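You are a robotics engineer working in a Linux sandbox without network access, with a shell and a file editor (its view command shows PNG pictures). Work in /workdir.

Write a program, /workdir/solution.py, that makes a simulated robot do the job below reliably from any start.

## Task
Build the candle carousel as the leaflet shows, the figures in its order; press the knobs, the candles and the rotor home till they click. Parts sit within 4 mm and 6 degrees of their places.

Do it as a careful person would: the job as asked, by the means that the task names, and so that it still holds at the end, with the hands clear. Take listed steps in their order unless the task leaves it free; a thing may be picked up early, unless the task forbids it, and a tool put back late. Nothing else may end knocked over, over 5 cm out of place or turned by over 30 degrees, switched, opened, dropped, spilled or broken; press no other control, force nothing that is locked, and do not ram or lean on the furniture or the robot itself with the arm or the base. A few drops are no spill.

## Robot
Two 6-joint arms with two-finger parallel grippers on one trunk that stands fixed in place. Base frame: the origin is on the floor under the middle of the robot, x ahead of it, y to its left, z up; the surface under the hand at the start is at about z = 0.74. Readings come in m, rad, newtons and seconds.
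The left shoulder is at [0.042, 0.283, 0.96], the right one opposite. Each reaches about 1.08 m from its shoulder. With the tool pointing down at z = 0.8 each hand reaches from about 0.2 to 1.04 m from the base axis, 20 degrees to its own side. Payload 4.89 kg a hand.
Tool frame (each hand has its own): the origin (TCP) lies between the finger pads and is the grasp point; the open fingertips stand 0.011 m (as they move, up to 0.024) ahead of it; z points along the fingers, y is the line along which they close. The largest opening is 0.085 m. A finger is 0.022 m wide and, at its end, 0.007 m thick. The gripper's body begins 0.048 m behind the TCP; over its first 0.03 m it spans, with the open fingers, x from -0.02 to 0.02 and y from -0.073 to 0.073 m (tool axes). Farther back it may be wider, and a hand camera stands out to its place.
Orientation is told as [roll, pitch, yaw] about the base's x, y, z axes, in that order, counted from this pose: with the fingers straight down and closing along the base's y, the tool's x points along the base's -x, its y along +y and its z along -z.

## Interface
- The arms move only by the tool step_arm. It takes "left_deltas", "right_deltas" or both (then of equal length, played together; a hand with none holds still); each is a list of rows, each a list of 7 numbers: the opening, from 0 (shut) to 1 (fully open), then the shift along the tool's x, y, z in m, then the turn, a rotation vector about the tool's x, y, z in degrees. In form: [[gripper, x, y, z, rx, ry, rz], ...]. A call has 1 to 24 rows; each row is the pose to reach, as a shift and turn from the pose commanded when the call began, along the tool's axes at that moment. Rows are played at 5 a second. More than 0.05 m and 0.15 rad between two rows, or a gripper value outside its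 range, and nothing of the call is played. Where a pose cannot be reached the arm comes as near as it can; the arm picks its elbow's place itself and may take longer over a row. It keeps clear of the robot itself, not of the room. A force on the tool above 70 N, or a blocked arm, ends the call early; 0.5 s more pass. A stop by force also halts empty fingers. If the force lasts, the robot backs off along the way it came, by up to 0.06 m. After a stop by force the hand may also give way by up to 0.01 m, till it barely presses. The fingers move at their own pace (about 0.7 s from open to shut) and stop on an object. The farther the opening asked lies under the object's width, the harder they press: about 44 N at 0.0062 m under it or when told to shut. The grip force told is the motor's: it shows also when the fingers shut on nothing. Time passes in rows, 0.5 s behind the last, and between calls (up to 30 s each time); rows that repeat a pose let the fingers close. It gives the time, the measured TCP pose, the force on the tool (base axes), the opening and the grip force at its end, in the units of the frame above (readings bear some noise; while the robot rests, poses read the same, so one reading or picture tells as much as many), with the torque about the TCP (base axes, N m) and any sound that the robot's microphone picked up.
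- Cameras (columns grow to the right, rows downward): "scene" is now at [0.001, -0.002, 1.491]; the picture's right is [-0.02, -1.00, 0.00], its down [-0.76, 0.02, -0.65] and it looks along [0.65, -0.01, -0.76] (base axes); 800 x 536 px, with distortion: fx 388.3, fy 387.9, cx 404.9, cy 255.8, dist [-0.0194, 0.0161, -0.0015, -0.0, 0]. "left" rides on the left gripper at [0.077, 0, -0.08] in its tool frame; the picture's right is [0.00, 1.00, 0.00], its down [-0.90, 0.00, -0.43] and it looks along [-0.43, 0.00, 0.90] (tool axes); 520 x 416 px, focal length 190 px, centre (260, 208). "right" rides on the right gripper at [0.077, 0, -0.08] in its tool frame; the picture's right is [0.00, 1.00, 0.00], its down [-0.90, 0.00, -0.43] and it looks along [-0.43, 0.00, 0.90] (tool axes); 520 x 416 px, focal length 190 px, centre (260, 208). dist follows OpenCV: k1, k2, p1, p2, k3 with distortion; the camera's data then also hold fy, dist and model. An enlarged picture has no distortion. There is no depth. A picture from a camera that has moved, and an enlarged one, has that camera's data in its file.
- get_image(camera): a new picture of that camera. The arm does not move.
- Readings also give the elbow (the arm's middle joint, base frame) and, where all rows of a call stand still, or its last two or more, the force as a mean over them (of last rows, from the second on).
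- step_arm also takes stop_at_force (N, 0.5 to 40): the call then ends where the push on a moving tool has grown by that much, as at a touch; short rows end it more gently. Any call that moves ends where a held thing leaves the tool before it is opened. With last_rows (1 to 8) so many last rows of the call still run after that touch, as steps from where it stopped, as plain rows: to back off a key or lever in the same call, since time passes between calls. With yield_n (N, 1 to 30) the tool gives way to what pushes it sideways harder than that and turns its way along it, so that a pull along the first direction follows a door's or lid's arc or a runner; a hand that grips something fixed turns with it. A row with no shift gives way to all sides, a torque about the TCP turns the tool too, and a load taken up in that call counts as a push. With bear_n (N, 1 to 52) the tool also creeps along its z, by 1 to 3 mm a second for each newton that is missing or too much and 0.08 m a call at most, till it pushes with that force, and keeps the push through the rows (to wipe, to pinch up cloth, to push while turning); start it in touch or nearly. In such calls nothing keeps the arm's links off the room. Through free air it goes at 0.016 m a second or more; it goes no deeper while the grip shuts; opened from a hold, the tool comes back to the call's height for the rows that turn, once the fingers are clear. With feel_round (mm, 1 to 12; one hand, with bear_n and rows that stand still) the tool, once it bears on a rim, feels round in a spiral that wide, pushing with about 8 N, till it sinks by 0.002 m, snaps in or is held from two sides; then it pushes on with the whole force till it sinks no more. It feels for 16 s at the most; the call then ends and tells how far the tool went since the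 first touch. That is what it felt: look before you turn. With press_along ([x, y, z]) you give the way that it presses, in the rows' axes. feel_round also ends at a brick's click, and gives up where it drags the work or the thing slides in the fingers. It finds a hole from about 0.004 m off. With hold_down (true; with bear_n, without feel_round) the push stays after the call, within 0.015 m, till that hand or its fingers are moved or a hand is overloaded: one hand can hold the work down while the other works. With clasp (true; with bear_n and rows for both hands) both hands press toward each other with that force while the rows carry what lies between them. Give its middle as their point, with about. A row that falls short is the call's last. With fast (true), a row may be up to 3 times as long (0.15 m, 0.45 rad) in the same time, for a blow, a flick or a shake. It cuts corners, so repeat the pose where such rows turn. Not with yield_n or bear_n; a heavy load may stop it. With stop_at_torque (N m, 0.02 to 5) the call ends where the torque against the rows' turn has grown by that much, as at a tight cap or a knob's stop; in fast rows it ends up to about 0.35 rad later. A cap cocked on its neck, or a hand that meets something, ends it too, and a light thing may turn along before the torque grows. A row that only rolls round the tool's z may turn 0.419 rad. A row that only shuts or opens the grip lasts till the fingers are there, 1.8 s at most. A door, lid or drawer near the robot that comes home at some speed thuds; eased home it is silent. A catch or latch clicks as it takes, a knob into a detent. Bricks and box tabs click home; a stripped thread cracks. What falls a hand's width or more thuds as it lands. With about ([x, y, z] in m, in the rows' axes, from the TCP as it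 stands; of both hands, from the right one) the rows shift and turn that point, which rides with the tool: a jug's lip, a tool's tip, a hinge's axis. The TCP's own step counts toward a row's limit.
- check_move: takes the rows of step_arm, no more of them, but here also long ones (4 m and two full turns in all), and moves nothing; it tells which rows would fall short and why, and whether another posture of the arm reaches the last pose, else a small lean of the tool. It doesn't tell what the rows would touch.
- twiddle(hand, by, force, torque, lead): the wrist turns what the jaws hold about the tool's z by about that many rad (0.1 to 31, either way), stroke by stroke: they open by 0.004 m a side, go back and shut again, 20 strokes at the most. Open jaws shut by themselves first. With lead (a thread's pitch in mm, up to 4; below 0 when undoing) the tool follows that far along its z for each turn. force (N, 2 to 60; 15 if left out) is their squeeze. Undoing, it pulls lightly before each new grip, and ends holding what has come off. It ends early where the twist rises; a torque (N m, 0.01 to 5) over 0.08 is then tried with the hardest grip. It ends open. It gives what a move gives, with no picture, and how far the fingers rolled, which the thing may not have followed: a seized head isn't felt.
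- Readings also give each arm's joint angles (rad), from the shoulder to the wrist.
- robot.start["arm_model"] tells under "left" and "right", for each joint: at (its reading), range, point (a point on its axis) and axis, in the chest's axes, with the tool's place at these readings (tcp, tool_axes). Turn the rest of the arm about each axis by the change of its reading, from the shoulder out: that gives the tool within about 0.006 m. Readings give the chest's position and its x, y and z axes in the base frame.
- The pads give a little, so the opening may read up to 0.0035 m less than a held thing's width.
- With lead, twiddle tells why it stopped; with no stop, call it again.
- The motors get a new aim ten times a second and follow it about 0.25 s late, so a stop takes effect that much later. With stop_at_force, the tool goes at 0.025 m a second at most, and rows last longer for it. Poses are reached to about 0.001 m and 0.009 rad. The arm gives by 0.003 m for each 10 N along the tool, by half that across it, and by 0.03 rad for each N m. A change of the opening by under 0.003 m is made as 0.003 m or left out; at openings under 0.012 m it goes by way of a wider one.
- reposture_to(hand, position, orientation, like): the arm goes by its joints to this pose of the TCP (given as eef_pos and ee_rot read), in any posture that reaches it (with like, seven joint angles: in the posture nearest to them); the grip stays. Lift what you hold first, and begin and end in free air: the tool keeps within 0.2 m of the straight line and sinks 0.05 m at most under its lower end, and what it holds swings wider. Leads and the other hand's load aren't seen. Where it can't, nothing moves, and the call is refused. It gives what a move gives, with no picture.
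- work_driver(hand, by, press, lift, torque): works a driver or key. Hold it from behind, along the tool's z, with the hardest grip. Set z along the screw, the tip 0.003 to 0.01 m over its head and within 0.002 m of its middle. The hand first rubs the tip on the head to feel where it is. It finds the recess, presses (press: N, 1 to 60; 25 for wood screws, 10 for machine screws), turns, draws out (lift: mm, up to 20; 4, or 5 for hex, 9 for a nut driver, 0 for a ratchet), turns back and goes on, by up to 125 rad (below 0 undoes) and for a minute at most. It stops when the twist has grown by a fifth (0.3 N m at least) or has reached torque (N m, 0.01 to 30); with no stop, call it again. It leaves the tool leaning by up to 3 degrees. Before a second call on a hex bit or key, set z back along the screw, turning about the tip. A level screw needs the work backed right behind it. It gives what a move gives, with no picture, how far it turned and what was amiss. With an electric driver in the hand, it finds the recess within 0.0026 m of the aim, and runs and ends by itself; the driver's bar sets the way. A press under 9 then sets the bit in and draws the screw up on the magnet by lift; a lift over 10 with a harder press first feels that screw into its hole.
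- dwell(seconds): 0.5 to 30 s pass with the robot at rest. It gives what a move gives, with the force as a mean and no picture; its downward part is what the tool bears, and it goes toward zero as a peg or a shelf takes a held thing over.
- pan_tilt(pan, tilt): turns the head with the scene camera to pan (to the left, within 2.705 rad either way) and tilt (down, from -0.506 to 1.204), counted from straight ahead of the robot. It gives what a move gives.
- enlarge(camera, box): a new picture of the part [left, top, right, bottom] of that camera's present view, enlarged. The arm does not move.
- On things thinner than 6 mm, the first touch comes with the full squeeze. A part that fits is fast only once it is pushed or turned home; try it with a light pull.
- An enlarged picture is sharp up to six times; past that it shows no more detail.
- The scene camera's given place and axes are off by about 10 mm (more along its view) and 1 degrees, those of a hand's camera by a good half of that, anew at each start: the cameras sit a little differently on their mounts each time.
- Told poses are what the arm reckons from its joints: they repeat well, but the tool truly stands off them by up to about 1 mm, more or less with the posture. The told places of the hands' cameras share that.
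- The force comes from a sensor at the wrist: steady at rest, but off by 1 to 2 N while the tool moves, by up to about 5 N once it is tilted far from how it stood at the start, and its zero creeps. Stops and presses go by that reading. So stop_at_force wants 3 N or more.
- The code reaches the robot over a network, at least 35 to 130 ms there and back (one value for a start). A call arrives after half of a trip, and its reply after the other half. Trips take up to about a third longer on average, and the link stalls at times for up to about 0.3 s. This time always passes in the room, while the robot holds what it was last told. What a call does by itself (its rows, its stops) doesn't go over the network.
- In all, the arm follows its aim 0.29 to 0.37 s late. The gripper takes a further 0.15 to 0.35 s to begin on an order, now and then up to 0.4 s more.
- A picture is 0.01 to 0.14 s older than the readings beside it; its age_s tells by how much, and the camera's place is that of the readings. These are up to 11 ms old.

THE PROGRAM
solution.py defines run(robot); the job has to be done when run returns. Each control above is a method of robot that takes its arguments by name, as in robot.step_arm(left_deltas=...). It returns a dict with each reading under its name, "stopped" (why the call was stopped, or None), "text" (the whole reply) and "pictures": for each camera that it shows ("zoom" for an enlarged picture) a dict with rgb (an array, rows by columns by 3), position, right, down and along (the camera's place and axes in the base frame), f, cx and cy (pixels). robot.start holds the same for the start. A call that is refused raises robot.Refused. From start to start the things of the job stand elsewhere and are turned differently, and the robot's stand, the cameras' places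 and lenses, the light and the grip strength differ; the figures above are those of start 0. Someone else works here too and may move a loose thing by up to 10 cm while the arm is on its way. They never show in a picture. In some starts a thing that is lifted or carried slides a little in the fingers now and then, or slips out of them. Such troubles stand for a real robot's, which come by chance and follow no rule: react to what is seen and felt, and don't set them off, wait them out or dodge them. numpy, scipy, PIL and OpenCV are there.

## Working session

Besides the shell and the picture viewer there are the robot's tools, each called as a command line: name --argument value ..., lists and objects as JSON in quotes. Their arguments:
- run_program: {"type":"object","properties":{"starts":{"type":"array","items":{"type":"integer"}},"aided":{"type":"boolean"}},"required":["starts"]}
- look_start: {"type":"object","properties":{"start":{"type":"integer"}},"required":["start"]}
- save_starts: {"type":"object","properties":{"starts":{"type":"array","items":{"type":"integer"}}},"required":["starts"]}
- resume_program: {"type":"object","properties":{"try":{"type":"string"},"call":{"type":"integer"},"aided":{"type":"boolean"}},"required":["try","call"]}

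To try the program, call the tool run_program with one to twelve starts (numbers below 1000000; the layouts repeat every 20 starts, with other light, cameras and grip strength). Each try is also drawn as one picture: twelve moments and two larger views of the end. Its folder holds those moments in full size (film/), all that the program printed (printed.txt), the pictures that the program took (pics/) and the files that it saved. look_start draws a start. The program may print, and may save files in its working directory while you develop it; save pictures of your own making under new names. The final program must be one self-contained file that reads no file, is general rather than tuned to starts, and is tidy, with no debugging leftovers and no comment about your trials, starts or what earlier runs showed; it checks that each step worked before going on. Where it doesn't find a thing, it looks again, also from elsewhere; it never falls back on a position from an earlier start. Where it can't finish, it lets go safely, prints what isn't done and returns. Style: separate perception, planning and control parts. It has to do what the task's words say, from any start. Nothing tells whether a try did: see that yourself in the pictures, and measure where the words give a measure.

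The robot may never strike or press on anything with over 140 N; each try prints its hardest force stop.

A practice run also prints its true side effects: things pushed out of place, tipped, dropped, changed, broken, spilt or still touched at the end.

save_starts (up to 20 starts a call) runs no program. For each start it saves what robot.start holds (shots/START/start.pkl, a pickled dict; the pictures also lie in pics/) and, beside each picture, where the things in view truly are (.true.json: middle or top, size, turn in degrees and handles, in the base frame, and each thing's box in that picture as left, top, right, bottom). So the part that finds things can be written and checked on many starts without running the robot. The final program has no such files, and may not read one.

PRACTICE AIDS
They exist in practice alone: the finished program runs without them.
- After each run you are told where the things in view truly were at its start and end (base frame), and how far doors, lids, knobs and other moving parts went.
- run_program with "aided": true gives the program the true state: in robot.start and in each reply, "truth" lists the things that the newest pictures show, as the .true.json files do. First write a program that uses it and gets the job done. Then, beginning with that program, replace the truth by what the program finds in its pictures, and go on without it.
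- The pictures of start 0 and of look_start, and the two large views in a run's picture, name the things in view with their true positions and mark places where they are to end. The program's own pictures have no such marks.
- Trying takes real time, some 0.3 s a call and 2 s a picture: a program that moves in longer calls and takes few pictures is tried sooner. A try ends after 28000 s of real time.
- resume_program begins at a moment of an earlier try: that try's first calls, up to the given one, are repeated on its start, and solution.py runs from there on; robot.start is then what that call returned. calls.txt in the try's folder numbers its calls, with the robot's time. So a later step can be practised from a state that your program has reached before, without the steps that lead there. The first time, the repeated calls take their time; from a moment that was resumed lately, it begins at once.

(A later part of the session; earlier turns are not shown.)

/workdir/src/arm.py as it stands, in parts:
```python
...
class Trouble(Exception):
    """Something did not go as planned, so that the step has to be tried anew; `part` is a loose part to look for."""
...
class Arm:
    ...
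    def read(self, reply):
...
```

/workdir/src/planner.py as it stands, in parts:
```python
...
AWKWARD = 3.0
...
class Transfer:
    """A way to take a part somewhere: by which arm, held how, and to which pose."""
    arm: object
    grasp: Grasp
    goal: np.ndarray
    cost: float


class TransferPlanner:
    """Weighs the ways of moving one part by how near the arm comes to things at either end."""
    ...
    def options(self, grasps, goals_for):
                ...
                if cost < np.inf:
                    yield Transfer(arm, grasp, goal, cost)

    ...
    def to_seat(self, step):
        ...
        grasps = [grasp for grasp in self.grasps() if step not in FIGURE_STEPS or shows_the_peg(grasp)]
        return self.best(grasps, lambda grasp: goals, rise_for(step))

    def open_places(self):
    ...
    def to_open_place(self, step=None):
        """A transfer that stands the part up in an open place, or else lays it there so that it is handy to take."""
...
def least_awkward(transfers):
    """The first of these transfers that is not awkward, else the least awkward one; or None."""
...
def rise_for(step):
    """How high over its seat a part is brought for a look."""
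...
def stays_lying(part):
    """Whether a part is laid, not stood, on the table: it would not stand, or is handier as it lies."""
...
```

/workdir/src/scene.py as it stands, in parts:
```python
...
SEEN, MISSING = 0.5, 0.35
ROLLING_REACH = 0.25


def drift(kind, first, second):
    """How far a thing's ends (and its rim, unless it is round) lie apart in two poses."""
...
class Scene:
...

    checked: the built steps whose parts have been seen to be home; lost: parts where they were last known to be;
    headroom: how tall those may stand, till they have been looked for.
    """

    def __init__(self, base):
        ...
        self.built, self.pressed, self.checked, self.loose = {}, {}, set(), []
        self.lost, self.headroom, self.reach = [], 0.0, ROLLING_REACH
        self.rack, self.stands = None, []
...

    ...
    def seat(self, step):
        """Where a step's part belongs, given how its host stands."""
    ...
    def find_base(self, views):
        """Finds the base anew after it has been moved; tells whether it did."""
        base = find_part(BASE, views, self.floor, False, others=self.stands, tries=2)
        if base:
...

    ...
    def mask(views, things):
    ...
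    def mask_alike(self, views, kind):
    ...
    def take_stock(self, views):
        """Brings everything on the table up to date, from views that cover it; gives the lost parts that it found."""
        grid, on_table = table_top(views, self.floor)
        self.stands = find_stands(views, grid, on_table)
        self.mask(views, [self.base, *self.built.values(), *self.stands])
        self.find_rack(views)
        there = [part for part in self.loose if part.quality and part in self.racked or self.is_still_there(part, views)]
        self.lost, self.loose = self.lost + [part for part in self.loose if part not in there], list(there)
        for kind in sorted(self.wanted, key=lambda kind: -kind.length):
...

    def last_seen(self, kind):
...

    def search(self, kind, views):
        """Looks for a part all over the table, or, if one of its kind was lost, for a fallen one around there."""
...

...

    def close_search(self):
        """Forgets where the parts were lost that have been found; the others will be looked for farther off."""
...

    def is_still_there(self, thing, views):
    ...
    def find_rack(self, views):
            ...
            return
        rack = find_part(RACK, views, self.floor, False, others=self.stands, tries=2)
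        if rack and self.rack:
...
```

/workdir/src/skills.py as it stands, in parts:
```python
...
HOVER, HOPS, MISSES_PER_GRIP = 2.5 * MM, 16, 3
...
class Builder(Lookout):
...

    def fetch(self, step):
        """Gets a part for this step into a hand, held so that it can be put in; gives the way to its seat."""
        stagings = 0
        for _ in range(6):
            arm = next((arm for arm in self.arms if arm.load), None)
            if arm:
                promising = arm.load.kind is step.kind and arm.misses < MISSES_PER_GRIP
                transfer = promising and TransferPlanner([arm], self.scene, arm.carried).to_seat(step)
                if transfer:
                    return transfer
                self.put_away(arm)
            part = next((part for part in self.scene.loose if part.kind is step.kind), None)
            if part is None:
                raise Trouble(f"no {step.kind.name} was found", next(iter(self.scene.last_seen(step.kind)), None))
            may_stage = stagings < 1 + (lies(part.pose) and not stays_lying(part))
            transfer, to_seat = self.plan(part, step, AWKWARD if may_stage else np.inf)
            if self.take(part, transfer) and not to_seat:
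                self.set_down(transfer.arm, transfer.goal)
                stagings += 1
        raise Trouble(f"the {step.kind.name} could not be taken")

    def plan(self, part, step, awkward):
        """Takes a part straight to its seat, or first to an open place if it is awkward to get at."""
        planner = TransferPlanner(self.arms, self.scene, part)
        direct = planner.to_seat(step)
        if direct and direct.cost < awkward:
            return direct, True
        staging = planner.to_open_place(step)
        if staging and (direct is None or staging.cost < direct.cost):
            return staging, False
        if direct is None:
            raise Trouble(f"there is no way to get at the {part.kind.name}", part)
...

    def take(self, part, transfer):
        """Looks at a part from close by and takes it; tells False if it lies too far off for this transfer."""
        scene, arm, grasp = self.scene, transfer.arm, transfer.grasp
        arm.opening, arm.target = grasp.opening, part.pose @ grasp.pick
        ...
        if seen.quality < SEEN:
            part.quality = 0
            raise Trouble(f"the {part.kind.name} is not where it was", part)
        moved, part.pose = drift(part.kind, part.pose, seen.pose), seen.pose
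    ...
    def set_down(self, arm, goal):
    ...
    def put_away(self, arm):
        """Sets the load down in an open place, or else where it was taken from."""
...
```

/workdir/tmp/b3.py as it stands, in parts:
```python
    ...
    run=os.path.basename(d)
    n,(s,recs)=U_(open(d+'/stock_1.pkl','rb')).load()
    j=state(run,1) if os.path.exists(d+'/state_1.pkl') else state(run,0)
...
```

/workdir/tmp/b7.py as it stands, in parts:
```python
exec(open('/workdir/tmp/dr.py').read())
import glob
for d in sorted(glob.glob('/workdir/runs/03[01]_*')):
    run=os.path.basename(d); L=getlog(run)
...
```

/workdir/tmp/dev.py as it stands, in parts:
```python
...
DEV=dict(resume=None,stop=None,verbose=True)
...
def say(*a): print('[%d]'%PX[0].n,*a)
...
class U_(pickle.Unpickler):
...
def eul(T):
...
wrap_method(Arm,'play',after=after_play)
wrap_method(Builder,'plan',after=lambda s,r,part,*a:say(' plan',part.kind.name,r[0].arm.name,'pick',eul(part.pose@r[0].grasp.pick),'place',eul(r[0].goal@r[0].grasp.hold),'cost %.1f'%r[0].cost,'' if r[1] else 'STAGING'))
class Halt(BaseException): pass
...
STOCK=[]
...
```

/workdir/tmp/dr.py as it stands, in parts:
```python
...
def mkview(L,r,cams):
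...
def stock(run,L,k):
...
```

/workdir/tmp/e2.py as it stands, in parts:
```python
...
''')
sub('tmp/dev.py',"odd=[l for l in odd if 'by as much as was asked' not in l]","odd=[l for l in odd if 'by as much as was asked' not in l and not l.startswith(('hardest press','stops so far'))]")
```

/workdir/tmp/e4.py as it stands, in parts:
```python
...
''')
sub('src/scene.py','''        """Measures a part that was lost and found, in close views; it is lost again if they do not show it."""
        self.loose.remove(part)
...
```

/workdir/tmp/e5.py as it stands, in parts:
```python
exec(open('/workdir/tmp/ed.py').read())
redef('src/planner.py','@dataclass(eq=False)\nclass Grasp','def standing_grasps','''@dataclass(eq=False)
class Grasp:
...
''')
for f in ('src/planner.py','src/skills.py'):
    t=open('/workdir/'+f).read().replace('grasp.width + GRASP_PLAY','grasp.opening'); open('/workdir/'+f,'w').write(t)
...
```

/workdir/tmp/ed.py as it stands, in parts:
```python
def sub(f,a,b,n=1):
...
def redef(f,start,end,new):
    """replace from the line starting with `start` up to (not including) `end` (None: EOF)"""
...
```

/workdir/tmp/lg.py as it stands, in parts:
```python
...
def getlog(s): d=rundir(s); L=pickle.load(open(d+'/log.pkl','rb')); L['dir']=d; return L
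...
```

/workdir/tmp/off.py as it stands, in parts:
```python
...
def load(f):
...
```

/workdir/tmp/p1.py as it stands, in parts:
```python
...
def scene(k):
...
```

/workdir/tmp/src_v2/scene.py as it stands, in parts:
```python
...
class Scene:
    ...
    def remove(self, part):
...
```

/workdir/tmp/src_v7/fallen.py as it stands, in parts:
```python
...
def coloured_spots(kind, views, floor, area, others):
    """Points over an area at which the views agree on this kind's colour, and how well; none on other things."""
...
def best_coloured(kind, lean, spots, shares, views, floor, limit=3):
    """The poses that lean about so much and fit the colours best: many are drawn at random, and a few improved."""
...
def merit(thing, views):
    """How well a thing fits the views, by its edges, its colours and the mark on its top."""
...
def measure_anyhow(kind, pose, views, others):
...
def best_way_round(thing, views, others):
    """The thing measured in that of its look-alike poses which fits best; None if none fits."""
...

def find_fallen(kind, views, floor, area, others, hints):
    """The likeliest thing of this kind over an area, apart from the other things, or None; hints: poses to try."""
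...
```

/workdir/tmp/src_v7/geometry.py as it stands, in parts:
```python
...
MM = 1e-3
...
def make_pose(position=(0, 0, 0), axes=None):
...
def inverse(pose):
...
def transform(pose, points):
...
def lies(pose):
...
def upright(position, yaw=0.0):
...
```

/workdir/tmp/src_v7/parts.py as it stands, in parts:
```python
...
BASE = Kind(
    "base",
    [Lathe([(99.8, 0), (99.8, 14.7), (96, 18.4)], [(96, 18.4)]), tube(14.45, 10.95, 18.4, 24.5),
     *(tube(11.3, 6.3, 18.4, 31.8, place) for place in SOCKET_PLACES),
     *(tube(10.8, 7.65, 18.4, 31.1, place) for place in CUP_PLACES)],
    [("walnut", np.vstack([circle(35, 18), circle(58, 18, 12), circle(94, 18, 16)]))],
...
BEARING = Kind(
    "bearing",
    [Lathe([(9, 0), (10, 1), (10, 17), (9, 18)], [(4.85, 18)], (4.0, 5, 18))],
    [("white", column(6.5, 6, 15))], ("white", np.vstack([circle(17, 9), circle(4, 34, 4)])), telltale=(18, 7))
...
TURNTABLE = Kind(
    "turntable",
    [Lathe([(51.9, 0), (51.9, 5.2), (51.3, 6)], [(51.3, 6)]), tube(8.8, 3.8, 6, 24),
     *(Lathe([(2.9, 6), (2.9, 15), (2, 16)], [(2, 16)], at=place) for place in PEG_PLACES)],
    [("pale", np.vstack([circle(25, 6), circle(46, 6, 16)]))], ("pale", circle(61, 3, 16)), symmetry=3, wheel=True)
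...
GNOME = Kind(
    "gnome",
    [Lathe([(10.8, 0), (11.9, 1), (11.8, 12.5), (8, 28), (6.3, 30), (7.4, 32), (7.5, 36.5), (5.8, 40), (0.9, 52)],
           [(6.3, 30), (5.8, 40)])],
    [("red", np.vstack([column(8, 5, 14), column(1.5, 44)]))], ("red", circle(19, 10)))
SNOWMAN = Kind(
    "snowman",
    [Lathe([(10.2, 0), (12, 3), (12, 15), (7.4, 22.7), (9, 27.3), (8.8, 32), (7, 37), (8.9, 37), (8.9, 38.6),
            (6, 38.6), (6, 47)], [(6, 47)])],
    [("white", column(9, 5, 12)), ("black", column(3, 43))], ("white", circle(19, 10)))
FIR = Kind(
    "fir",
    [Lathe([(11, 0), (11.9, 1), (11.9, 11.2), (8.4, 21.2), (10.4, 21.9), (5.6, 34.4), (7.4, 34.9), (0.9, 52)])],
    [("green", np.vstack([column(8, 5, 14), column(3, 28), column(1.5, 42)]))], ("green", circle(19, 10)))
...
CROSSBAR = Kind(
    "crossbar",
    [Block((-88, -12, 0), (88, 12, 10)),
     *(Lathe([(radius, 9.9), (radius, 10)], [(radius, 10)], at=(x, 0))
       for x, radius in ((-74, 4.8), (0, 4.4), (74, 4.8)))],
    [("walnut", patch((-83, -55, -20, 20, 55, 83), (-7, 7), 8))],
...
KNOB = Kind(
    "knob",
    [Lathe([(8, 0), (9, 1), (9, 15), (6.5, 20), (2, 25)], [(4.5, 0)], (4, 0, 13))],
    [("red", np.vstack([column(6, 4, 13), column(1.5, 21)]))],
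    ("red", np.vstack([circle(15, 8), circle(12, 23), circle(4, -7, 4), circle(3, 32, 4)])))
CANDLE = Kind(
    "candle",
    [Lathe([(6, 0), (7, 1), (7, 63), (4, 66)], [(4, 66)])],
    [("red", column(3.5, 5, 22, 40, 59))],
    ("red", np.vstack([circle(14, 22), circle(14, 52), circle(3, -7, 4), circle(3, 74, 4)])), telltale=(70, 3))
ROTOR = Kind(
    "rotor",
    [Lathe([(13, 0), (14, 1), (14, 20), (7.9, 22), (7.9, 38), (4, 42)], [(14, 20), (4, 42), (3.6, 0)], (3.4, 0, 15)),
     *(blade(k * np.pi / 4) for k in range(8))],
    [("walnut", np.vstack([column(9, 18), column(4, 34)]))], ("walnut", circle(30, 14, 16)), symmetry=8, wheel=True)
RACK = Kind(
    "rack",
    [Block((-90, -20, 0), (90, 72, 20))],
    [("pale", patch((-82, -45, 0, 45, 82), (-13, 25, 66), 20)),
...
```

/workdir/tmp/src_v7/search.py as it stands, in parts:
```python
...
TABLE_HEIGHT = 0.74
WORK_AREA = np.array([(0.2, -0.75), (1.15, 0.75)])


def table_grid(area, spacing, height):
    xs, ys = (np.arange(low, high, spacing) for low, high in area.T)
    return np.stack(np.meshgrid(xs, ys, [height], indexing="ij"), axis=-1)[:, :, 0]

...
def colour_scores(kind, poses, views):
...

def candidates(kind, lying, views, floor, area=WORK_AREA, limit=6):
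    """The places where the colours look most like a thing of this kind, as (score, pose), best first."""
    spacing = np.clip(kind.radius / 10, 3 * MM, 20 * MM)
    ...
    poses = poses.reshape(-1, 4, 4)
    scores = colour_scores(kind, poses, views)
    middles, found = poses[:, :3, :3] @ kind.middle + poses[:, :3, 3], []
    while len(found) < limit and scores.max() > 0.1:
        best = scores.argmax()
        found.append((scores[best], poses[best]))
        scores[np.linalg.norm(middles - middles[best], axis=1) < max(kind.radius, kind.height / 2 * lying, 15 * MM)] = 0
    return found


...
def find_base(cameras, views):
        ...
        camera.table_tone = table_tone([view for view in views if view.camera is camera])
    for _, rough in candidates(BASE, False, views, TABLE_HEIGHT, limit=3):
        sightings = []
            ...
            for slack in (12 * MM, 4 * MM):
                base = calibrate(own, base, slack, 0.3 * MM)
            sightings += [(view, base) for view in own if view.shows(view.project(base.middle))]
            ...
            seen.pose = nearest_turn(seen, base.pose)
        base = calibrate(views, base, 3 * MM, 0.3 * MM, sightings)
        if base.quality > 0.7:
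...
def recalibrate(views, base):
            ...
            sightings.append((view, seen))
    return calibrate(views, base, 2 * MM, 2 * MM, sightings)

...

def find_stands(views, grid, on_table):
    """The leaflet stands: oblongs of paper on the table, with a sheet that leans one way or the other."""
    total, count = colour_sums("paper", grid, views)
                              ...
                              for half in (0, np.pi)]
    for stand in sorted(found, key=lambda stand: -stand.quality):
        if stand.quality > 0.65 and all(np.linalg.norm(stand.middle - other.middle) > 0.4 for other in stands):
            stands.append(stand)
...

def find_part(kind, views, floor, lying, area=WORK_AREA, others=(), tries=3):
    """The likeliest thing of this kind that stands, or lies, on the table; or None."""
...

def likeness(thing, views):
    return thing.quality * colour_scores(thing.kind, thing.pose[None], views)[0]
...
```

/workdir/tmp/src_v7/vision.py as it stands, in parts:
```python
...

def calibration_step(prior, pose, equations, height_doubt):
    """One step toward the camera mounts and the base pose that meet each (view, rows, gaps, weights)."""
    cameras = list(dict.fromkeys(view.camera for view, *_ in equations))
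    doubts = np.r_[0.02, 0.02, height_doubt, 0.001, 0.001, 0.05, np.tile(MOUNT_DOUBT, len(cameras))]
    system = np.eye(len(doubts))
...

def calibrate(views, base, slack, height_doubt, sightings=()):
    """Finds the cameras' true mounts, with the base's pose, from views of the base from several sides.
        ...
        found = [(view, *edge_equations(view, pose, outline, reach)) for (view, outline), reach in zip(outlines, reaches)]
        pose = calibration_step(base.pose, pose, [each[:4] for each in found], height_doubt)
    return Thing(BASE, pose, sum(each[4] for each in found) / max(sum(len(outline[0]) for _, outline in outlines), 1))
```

```bash
cd /workdir; cat > tmp/b8.py <<'E'
exec(open('/workdir/tmp/dr.py').read())
import glob,inspect,json
DEV['verbose']=False
src=open('/workdir/src/vision.py').read(); i=src.index('def calibration_step'); body=src[i:src.index('def calibrate(')].replace('0.001, 0.001, 0.05','0.001, 0.001, YD[0]')
M.YD=[.05]; exec(body,M.__dict__)
for d in sorted(glob.glob('/workdir/runs/03[01]_*'))[2:]:
    run=os.path.basename(d); L=getlog(run); k=int(run.split('start')[1])%20
    T={}
    for f in glob.glob('/workdir/shots/%d/pics/*.true.json'%k):
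        for t in json.load(open(f))['things']: T[(t['name'],tuple(t['centre']))]=t
    F=[f for f in L['fits'] if f['who']=='cal']
    n,(s,recs)=U_(open(d+'/stock_1.pkl','rb')).load(); cams={}
    views=[mkview(L,r,cams) for r in recs]; c0={k:c.correction.copy() for k,c in cams.items()}
    close=[[mkview(L,r,cams) for r in f['views']] for f in F]
    j=U_(open(d+'/state_0.pkl','rb')).load()[1]
    things=[t for t in j.scene.loose if t.kind in (GNOME,FIR,SNOWMAN,BEARING,KNOB,ROTOR,CROSSBAR,TURNTABLE)]
    line=run
    for yd in (None,.05,.0002,.00005):
        for k_,c in cams.items(): c.correction=c0[k_].copy()
        qs=[]
        if yd:
            M.YD[0]=yd
            for vs in close:
                r=recalibrate(vs,s.base); qs.append(r.quality)
        st=[sharpen(t,views,10*MM).quality for t in j.scene.stands[:1]]
        th=[sharpen(t,views,4*MM,j.scene.stands) for t in things]
        err=[min(np.linalg.norm((np.array(x['centre'])-t.middle)[:2]) for x in T.values()) for t in th]
        line+=' | %s close %.3f stand %.2f parts %.2f err %.1f'%(yd,np.mean(qs) if qs else 0,np.mean(st),np.mean([t.quality for t in th]),np.median(err)*1000)
    print(line,flush=True)
E
python tmp/b8.py | grep -v " cal "
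```

```text
030_start36 | None close 0.000 stand 0.94 parts 0.91 err 0.6 | 0.05 close 0.966 stand 0.85 parts 0.87 err 0.9 | 0.0002 close 0.965 stand 0.90 parts 0.89 err 0.8 | 5e-05 close 0.965 stand 0.90 parts 0.89 err 0.8
030_start37 | None close 0.000 stand 0.94 parts 0.91 err 1.0 | 0.05 close 0.955 stand 0.84 parts 0.84 err 1.0 | 0.0002 close 0.956 stand 0.82 parts 0.82 err 1.1 | 5e-05 close 0.956 stand 0.81 parts 0.82 err 1.1
030_start38 | None close 0.000 stand 0.90 parts 0.88 err 0.7 | 0.05 close 0.953 stand 0.74 parts 0.76 err 1.0 | 0.0002 close 0.952 stand 0.85 parts 0.83 err 0.7 | 5e-05 close 0.952 stand 0.85 parts 0.83 err 0.7
030_start39 | None close 0.000 stand 0.96 parts 0.93 err 1.2 | 0.05 close 0.960 stand 0.97 parts 0.90 err 1.2 | 0.0002 close 0.961 stand 0.97 parts 0.92 err 1.0 | 5e-05 close 0.961 stand 0.97 parts 0.92 err 1.1
031_start34 | None close 0.000 stand 0.95 parts 0.91 err 1.1 | 0.05 close 0.957 stand 0.96 parts 0.90 err 1.2 | 0.0002 close 0.956 stand 0.96 parts 0.90 err 1.1 | 5e-05 close 0.956 stand 0.96 parts 0.90 err 1.1
031_start37 | None close 0.000 stand 0.94 parts 0.91 err 1.2 | 0.05 close 0.961 stand 0.88 parts 0.87 err 1.3 | 0.0002 close 0.961 stand 0.89 parts 0.86 err 1.1 | 5e-05 close 0.961 stand 0.90 parts 0.86 err 1.1
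031_start40 | None close 0.000 stand 0.95 parts 0.90 err 0.8 | 0.05 close 0.962 stand 0.96 parts 0.85 err 1.0 | 0.0002 close 0.962 stand 0.95 parts 0.86 err 0.7 | 5e-05 close 0.961 stand 0.95 parts 0.86 err 0.7
031_start41 | None close 0.000 stand 0.89 parts 0.83 err 1.8 | 0.05 close 0.963 stand 0.77 parts 0.74 err 0.9 | 0.0002 close 0.961 stand 0.93 parts 0.88 err 1.1 | 5e-05 close 0.961 stand 0.93 parts 0.88 err 1.1
031_start50 | None close 0.000 stand 0.95 parts 0.88 err 1.2 | 0.05 close 0.957 stand 0.93 parts 0.84 err 1.2 | 0.0002 close 0.956 stand 0.93 parts 0.86 err 1.5 | 5e-05 close 0.957 stand 0.93 parts 0.85 err 1.5
031_start51 | None close 0.000 stand 0.96 parts 0.92 err 0.8 | 0.05 close 0.961 stand 0.97 parts 0.86 err 0.9 | 0.0002 close 0.961 stand 0.97 parts 0.87 err 0.9 | 5e-05 close 0.961 stand 0.97 parts 0.87 err 0.8
031_start52 | None close 0.000 stand 0.91 parts 0.73 err 0.8 | 0.05 close 0.933 stand 0.76 parts 0.62 err 1.2 | 0.0002 close 0.933 stand 0.88 parts 0.69 err 1.0 | 5e-05 close 0.933 stand 0.88 parts 0.69 err 1.0
031_start53 | None close 0.000 stand 0.93 parts 0.88 err 1.2 | 0.05 close 0.946 stand 0.85 parts 0.79 err 0.4 | 0.0002 close 0.944 stand 0.92 parts 0.84 err 0.4 | 5e-05 close 0.944 stand 0.92 parts 0.84 err 0.4
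```

```bash
cd /workdir; cp -r src tmp/src_v8; cat > tmp/e1.py <<'E'
exec(open('/workdir/tmp/ed.py').read())
# calibration: hold the base's turn in the close views
sub('src/vision.py','def calibration_step(prior, pose, equations, height_doubt):','def calibration_step(prior, pose, equations, base_doubt):')
sub('src/vision.py','doubts = np.r_[0.02, 0.02, height_doubt, 0.001, 0.001, 0.05, np.tile(MOUNT_DOUBT, len(cameras))]','doubts = np.r_[base_doubt, np.tile(MOUNT_DOUBT, len(cameras))]')
sub('src/vision.py','def calibrate(views, base, slack, height_doubt, sightings=()):','def calibrate(views, base, slack, base_doubt, sightings=()):')
sub('src/vision.py','equations, height_doubt)','equations, base_doubt)')
sub('src/vision.py','found], height_doubt)','found], base_doubt)')
sub('src/search.py','calibrate(own, base, slack, 0.3 * MM)','calibrate(own, base, slack, ROUGH_BASE_DOUBT)')
sub('src/search.py','calibrate(views, base, 3 * MM, 0.3 * MM, sightings)','calibrate(views, base, 3 * MM, ROUGH_BASE_DOUBT, sightings)')
sub('src/search.py','calibrate(views, base, 2 * MM, 2 * MM, sightings)','calibrate(views, base, 2 * MM, CLOSE_BASE_DOUBT, sightings)')
sub('src/search.py','''WORK_AREA = np.array([(0.2, -0.75), (1.15, 0.75)])
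''','''WORK_AREA = np.array([(0.2, -0.75), (1.15, 0.75)])

# How far the base's pose may be off (m, rad). Close views cannot tell its turn from a roll of the camera.
ROUGH_BASE_DOUBT = (0.02, 0.02, 0.0003, 0.001, 0.001, 0.05)
CLOSE_BASE_DOUBT = (0.02, 0.02, 0.002, 0.001, 0.001, 0.0002)
''')
# odds
sub('src/search.py','''def candidates(kind, lying, views, floor, area=WORK_AREA, limit=6):
    """The places where the colours look most like a thing of this kind, as (score, pose), best first."""''','''def even_odds(points):
    return 1.0


def candidates(kind, lying, views, floor, limit, area=WORK_AREA, odds=even_odds):
    """The poses in which the colours look most like a thing of this kind, best first; odds: a weight for each place."""''')
sub('src/search.py','''    scores = colour_scores(kind, poses, views)
    middles, found = poses[:, :3, :3] @ kind.middle + poses[:, :3, 3], []
    while len(found) < limit and scores.max() > 0.1:
        best = scores.argmax()
        found.append((scores[best], poses[best]))
''','''    middles, found = poses[:, :3, :3] @ kind.middle + poses[:, :3, 3], []
    scores = colour_scores(kind, poses, views)
    scores *= (scores > 0.1) * odds(middles)
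    while len(found) < limit and scores.max() > 0:
        best = scores.argmax()
        found.append(poses[best])
''')
sub('src/search.py','for _, rough in candidates(BASE, False, views, TABLE_HEIGHT, limit=3):','for rough in candidates(BASE, False, views, TABLE_HEIGHT, 3):')
redef('src/search.py','def find_part(','def likeness(','''def find_part(kind, views, floor, others, area=WORK_AREA, odds=even_odds):
    """The likeliest thing of this kind that stands on the table, or None; a knob lies on its side."""
    lying, found = kind is KNOB, []
    for rough in candidates(kind, lying, views, floor, 2 if kind in (BASE, RACK) else 3, area, odds):
        middle = make_pose(transform(rough, kind.middle))
        for yaw in (0, np.pi) if lying else (0,):
            pose = middle @ upright((0, 0, 0), yaw) @ inverse(middle) @ rough
            found.append(sharpen(Thing(kind, pose), views, max(6 * MM, kind.radius / 7), others, turn_known=False))
    return likeliest(found, views, 0.25, odds)


def likeliest(things, views, least, odds):
    """Of the things that look at least so much like their kind, the likeliest; or None."""
    scores = {thing: likeness(thing, views) for thing in things}
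    good = [thing for thing in things if scores[thing] > least]
    return max(good, key=lambda thing: scores[thing] * odds(thing.middle), default=None)


''')
sub('src/search.py','''def find_stands(views, grid, on_table):
    """The leaflet stands: oblongs of paper on the table, with a sheet that leans one way or the other."""''','''def find_stands(views, grid, on_table, known):
    """The leaflet stands: oblongs of paper on the table, with a sheet that leans one way or the other.

    A known stand stays unless it is seen better, or elsewhere.
    """''')
sub('src/search.py','''    for stand in sorted(found, key=lambda stand: -stand.quality):
''','''    known = [replace(stand, quality=0.7) for stand in known]
    for stand in sorted(found + known, key=lambda stand: -stand.quality):
''')
redef('src/fallen.py','def find_fallen(',None,'''def find_fallen(kind, views, floor, others, area, odds, hints):
    """The likeliest thing of this kind over an area, apart from the other things, or None; hints: poses to try."""
    spots, shares = coloured_spots(kind, views, floor, area, others)
    leans, shares = () if not len(spots) else (0,) if kind.symmetry else (0, np.pi / 2), shares * odds(spots) ** 0.5
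    roughs = [pose for lean in leans for pose in best_coloured(kind, lean, spots, shares, views, floor)]
    best = likeliest([measure_anyhow(kind, pose, views, others) for pose in (*roughs, *hints)], views, 0.1, odds)
    return best and best_way_round(best, views, others)
''')
f='src/scene.py'
sub(f,'ROLLING_REACH = 0.25\n','ROLLING_REACH, KIT_REACH = 0.25, 0.55\n')
sub(f,'''    headroom: how tall those may stand, till they have been looked for.
''','''    headroom: how tall those may stand, till they have been looked for; refuted: where close views showed no part.
''')
sub(f,'self.lost, self.headroom, self.reach = [], 0.0, ROLLING_REACH','self.lost, self.refuted, self.headroom, self.reach = [], [], 0.0, ROLLING_REACH')
sub(f,'find_part(BASE, views, self.floor, False, others=self.stands, tries=2)','find_part(BASE, views, self.floor, self.stands)')
sub(f,'find_part(RACK, views, self.floor, False, others=self.stands, tries=2)','find_part(RACK, views, self.floor, self.stands)')
sub(f,'find_stands(views, grid, on_table)','find_stands(views, grid, on_table, self.stands)')
sub(f,'''there = [part for part in self.loose if part.quality and part in self.racked or self.is_still_there(part, views)]''','''there = [part for part in self.loose
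                 if not self.refutals(part.middle) and (part in self.racked or self.is_still_there(part, views))]''')
redef(f,'    def search(self','    def close_search','''    def refutals(self, points):
        return sum(np.linalg.norm(points - place, axis=-1) < 15 * MM for place in self.refuted)

    def odds(self, points):
        """How likely it is that what looks like a part is one: things of other kits lie farther from the base."""
        beyond = np.maximum(np.linalg.norm(points - self.base.middle, axis=-1) - KIT_REACH, 0)
        return np.exp(-beyond / 0.15) * 0.6 ** self.refutals(points)

    def search(self, kind, views):
        """Looks for a part all over the table, or, if one of its kind was just lost, for a fallen one around there."""
        lost, area = self.last_seen(kind), WORK_AREA
        if lost:
            places = np.array([part.middle[:2] for part in lost])
            area = np.clip([places.min(axis=0) - self.reach, places.max(axis=0) + self.reach], *WORK_AREA)
        self.mask(views, self.things)
        anywhere = self.reach > ROLLING_REACH
        resting = find_part(kind, views, self.floor, self.stands, WORK_AREA if anywhere else area, self.odds)
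        if resting and not lost:
            return resting
        self.mask_alike(views, kind)
        hints = [part.pose for part in lost if all(drift(kind, part.pose, thing.pose) > 10 * MM for thing in self.things)]
        found = filter(None, (resting, find_fallen(kind, views, self.floor, self.things, area, self.odds, hints)))
        return max(found, key=lambda part: merit(part, views) * self.odds(part.middle), default=None)

    def confirm(self, part, views):
        """Measures a part that has fallen or may have rolled, in close views; it is lost if they do not show it."""
        if not views:
            return
        self.loose.remove(part)
        self.mask_alike(views, part.kind)
        seen = best_way_round(part, views, self.things)
        if seen:
            self.loose.insert(0, seen)
            self.refuted = [place for place in self.refuted if np.linalg.norm(place - seen.middle) > 20 * MM]
        else:
            self.lost.append(part)
            self.refuted.append(part.middle)

''')
f='src/skills.py'
sub(f,'            part.quality = 0\n','            scene.refuted.append(part.middle)\n')
redef(f,'    def fetch(self','    def take(self','''    def fetch(self, step):
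        """Gets a part for this step into a hand, held so that it can be put in; gives the way to its seat."""
        stagings = 0
        for _ in range(6):
            arm = next((arm for arm in self.arms if arm.load), None)
            if arm:
                promising = arm.load.kind is step.kind and arm.misses < MISSES_PER_GRIP
                transfer = promising and TransferPlanner([arm], self.scene, arm.carried).to_seat(step)
                if transfer:
                    return transfer
                self.put_away(arm)
            parts = [part for part in self.scene.loose if part.kind is step.kind]
            if not parts:
                raise Trouble(f"no {step.kind.name} was found", next(iter(self.scene.last_seen(step.kind)), None))
            transfer = least_awkward(self.plan(part, step, stagings) for part in parts)
            if transfer is None:
                raise Trouble(f"there is no way to get at the {step.kind.name}", parts[0])
            if self.take(transfer) and not transfer.to_seat:
                self.set_down(transfer.arm, transfer.goal)
                stagings += 1
        raise Trouble(f"the {step.kind.name} could not be taken")

    def plan(self, part, step, stagings):
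        """A transfer of a part straight to its seat, or first to an open place if it is awkward to get at; or None."""
        planner = TransferPlanner(self.arms, self.scene, part)
        direct, may_stage = planner.to_seat(step), stagings < 1 + (lies(part.pose) and not stays_lying(part))
        if direct and (direct.cost < AWKWARD or not may_stage):
            return direct
        return min(filter(None, (direct, planner.to_open_place(step))), key=lambda each: each.cost, default=None)

''')
sub(f,'def take(self, part, transfer):','def take(self, transfer):')
sub(f,'scene, arm, grasp = self.scene, transfer.arm, transfer.grasp','scene, part, arm, grasp = self.scene, transfer.part, transfer.arm, transfer.grasp')
f='src/planner.py'
sub(f,'''    arm: object
    grasp: Grasp
    goal: np.ndarray
    cost: float
''','''    part: Thing
    arm: object
    grasp: Grasp
    goal: np.ndarray
    cost: float
    to_seat: bool = False
''')
sub(f,'yield Transfer(arm, grasp, goal, cost)','yield Transfer(self.part, arm, grasp, goal, cost)')
sub(f,'''        return self.best(grasps, lambda grasp: goals, rise_for(step))
''','''        transfer = self.best(grasps, lambda grasp: goals, rise_for(step))
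        return transfer and replace(transfer, to_seat=True)
''')
sub('tmp/dev.py',"""say(' plan',part.kind.name,r[0].arm.name,'pick',eul(part.pose@r[0].grasp.pick),'place',eul(r[0].goal@r[0].grasp.hold),'cost %.1f'%r[0].cost,'' if r[1] else 'STAGING'))""","""r and say(' plan',part.kind.name,r.arm.name,'pick',eul(part.pose@r.grasp.pick),'place',eul(r.goal@r.grasp.hold),'cost %.1f'%r.cost,'' if r.to_seat else 'STAGING'))""")
E
python tmp/e1.py; grep -n "\.quality\b" src/scene.py src/skills.py src/job.py | grep -v "seen\.\|found\." ; grep -n "self.plan\|\.plan(" tmp/*.py | head; cat src/geometry.py | head -30
```

```text
src/scene.py:111:    seen = slid if slid.quality > still.quality + 0.15 else still
src/scene.py:359:        return sharpen(thing, views, 3 * MM, self.near(thing.middle, 0.2, thing)).quality > 0.6
tmp/e1.py:142:            transfer = least_awkward(self.plan(part, step, stagings) for part in parts)
tmp/e4.py:31:sub('src/skills.py','''            transfer, to_seat = self.plan(part, step, np.inf if staged else AWKWARD)
tmp/e4.py:36:            transfer, to_seat = self.plan(part, step, AWKWARD if may_stage else np.inf)
tmp/p4.py:15:        try: tr,direct=j.plan(part,step)
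import functools
import itertools
import re
from collections import Counter
from dataclasses import dataclass, replace

import cv2
import numpy as np
from scipy import ndimage
from scipy.spatial import cKDTree
from scipy.spatial.transform import Rotation

# ======================================================================================
# Geometry. Poses are 4 x 4 matrices; lengths are in metres and angles in radians.
# ======================================================================================

MM = 1e-3
DEG = np.pi / 180
UP = np.array([0.0, 0.0, 1.0])
END_OVER_END = np.diag([1.0, -1.0, -1.0])


def make_pose(position=(0, 0, 0), axes=None):
    pose = np.eye(4)
    pose[:3, 3] = position
    if axes is not None:
        pose[:3, :3] = axes
    return pose
```

```bash
cd /workdir; ./mk "DEV['keys']=('Trouble','Error','NOT','END','TOP','WANTED','Not done'); DEV['maxrec']=14"; echo "Scene.refuted=[]" >> tmp/st.py; cat > tmp/b9.py <<'E'
exec(open('/workdir/tmp/dr.py').read())
import glob,json,time
DEV['verbose']=False
M.STOCK.append(1); os.chdir('/tmp')
for run,kk in eval(sys.argv[1]):
    L=getlog(run); k=int(run.split('start')[1])%20
    T={}
    for f in glob.glob('/workdir/shots/%d/pics/*.true.json'%k):
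        for t in json.load(open(f))['things']: T[(t['name'],tuple(t['centre']))]=t
    n,s,views=stock(run,L,kk); s.refuted=[]; t0=time.time()
    if kk>1: s.refuted=[p.middle for p in s.loose if p.quality==0]
    new=s.take_stock(views)
    err=[(min(np.linalg.norm((np.array(x['centre'])-t.middle)[:2]) for x in T.values()),t) for t in s.loose]
    print(run,kk,'stands',len(s.stands),'wanted',[k.name for k in s.wanted],'off',[(t.kind.name,(t.middle*1000).round().tolist()) for e,t in err if e>.006 and t.kind is not CANDLE],'new',[t.kind.name for t in new],'%.0fs'%(time.time()-t0),flush=True)
E
python tmp/b9.py "[('031_start41',k) for k in (1,2,3)]+[(os.path.basename(d),1) for d in sorted(glob.glob('/workdir/runs/03[01]_*'))]"
```

```text
2873 lines
031_start41 1 stands 2 wanted [] off [] new [] 23s
031_start41 2 stands 2 wanted [] off [('bearing', [704.0, 606.0, 756.0])] new ['fir', 'snowman', 'bearing'] 20s
031_start41 3 stands 1 wanted [] off [('bearing', [693.0, 600.0, 762.0])] new ['fir', 'snowman', 'bearing'] 20s
030_start34 1 stands 3 wanted [] off [] new [] 22s
030_start35 1 stands 2 wanted [] off [] new [] 23s
030_start36 1 stands 2 wanted [] off [] new [] 21s
030_start37 1 stands 2 wanted [] off [] new [] 19s
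030_start38 1 stands 2 wanted [] off [] new [] 21s
030_start39 1 stands 3 wanted [] off [] new [] 19s
031_start34 1 stands 3 wanted [] off [] new [] 20s
031_start37 1 stands 2 wanted [] off [] new [] 17s
031_start40 1 stands 2 wanted [] off [] new [] 19s
031_start41 1 stands 2 wanted [] off [] new [] 21s
031_start50 1 stands 2 wanted [] off [] new [] 19s
031_start51 1 stands 3 wanted [] off [] new [] 17s
031_start52 1 stands 2 wanted [] off [] new [] 17s
031_start53 1 stands 2 wanted [] off [] new [] 19s
```

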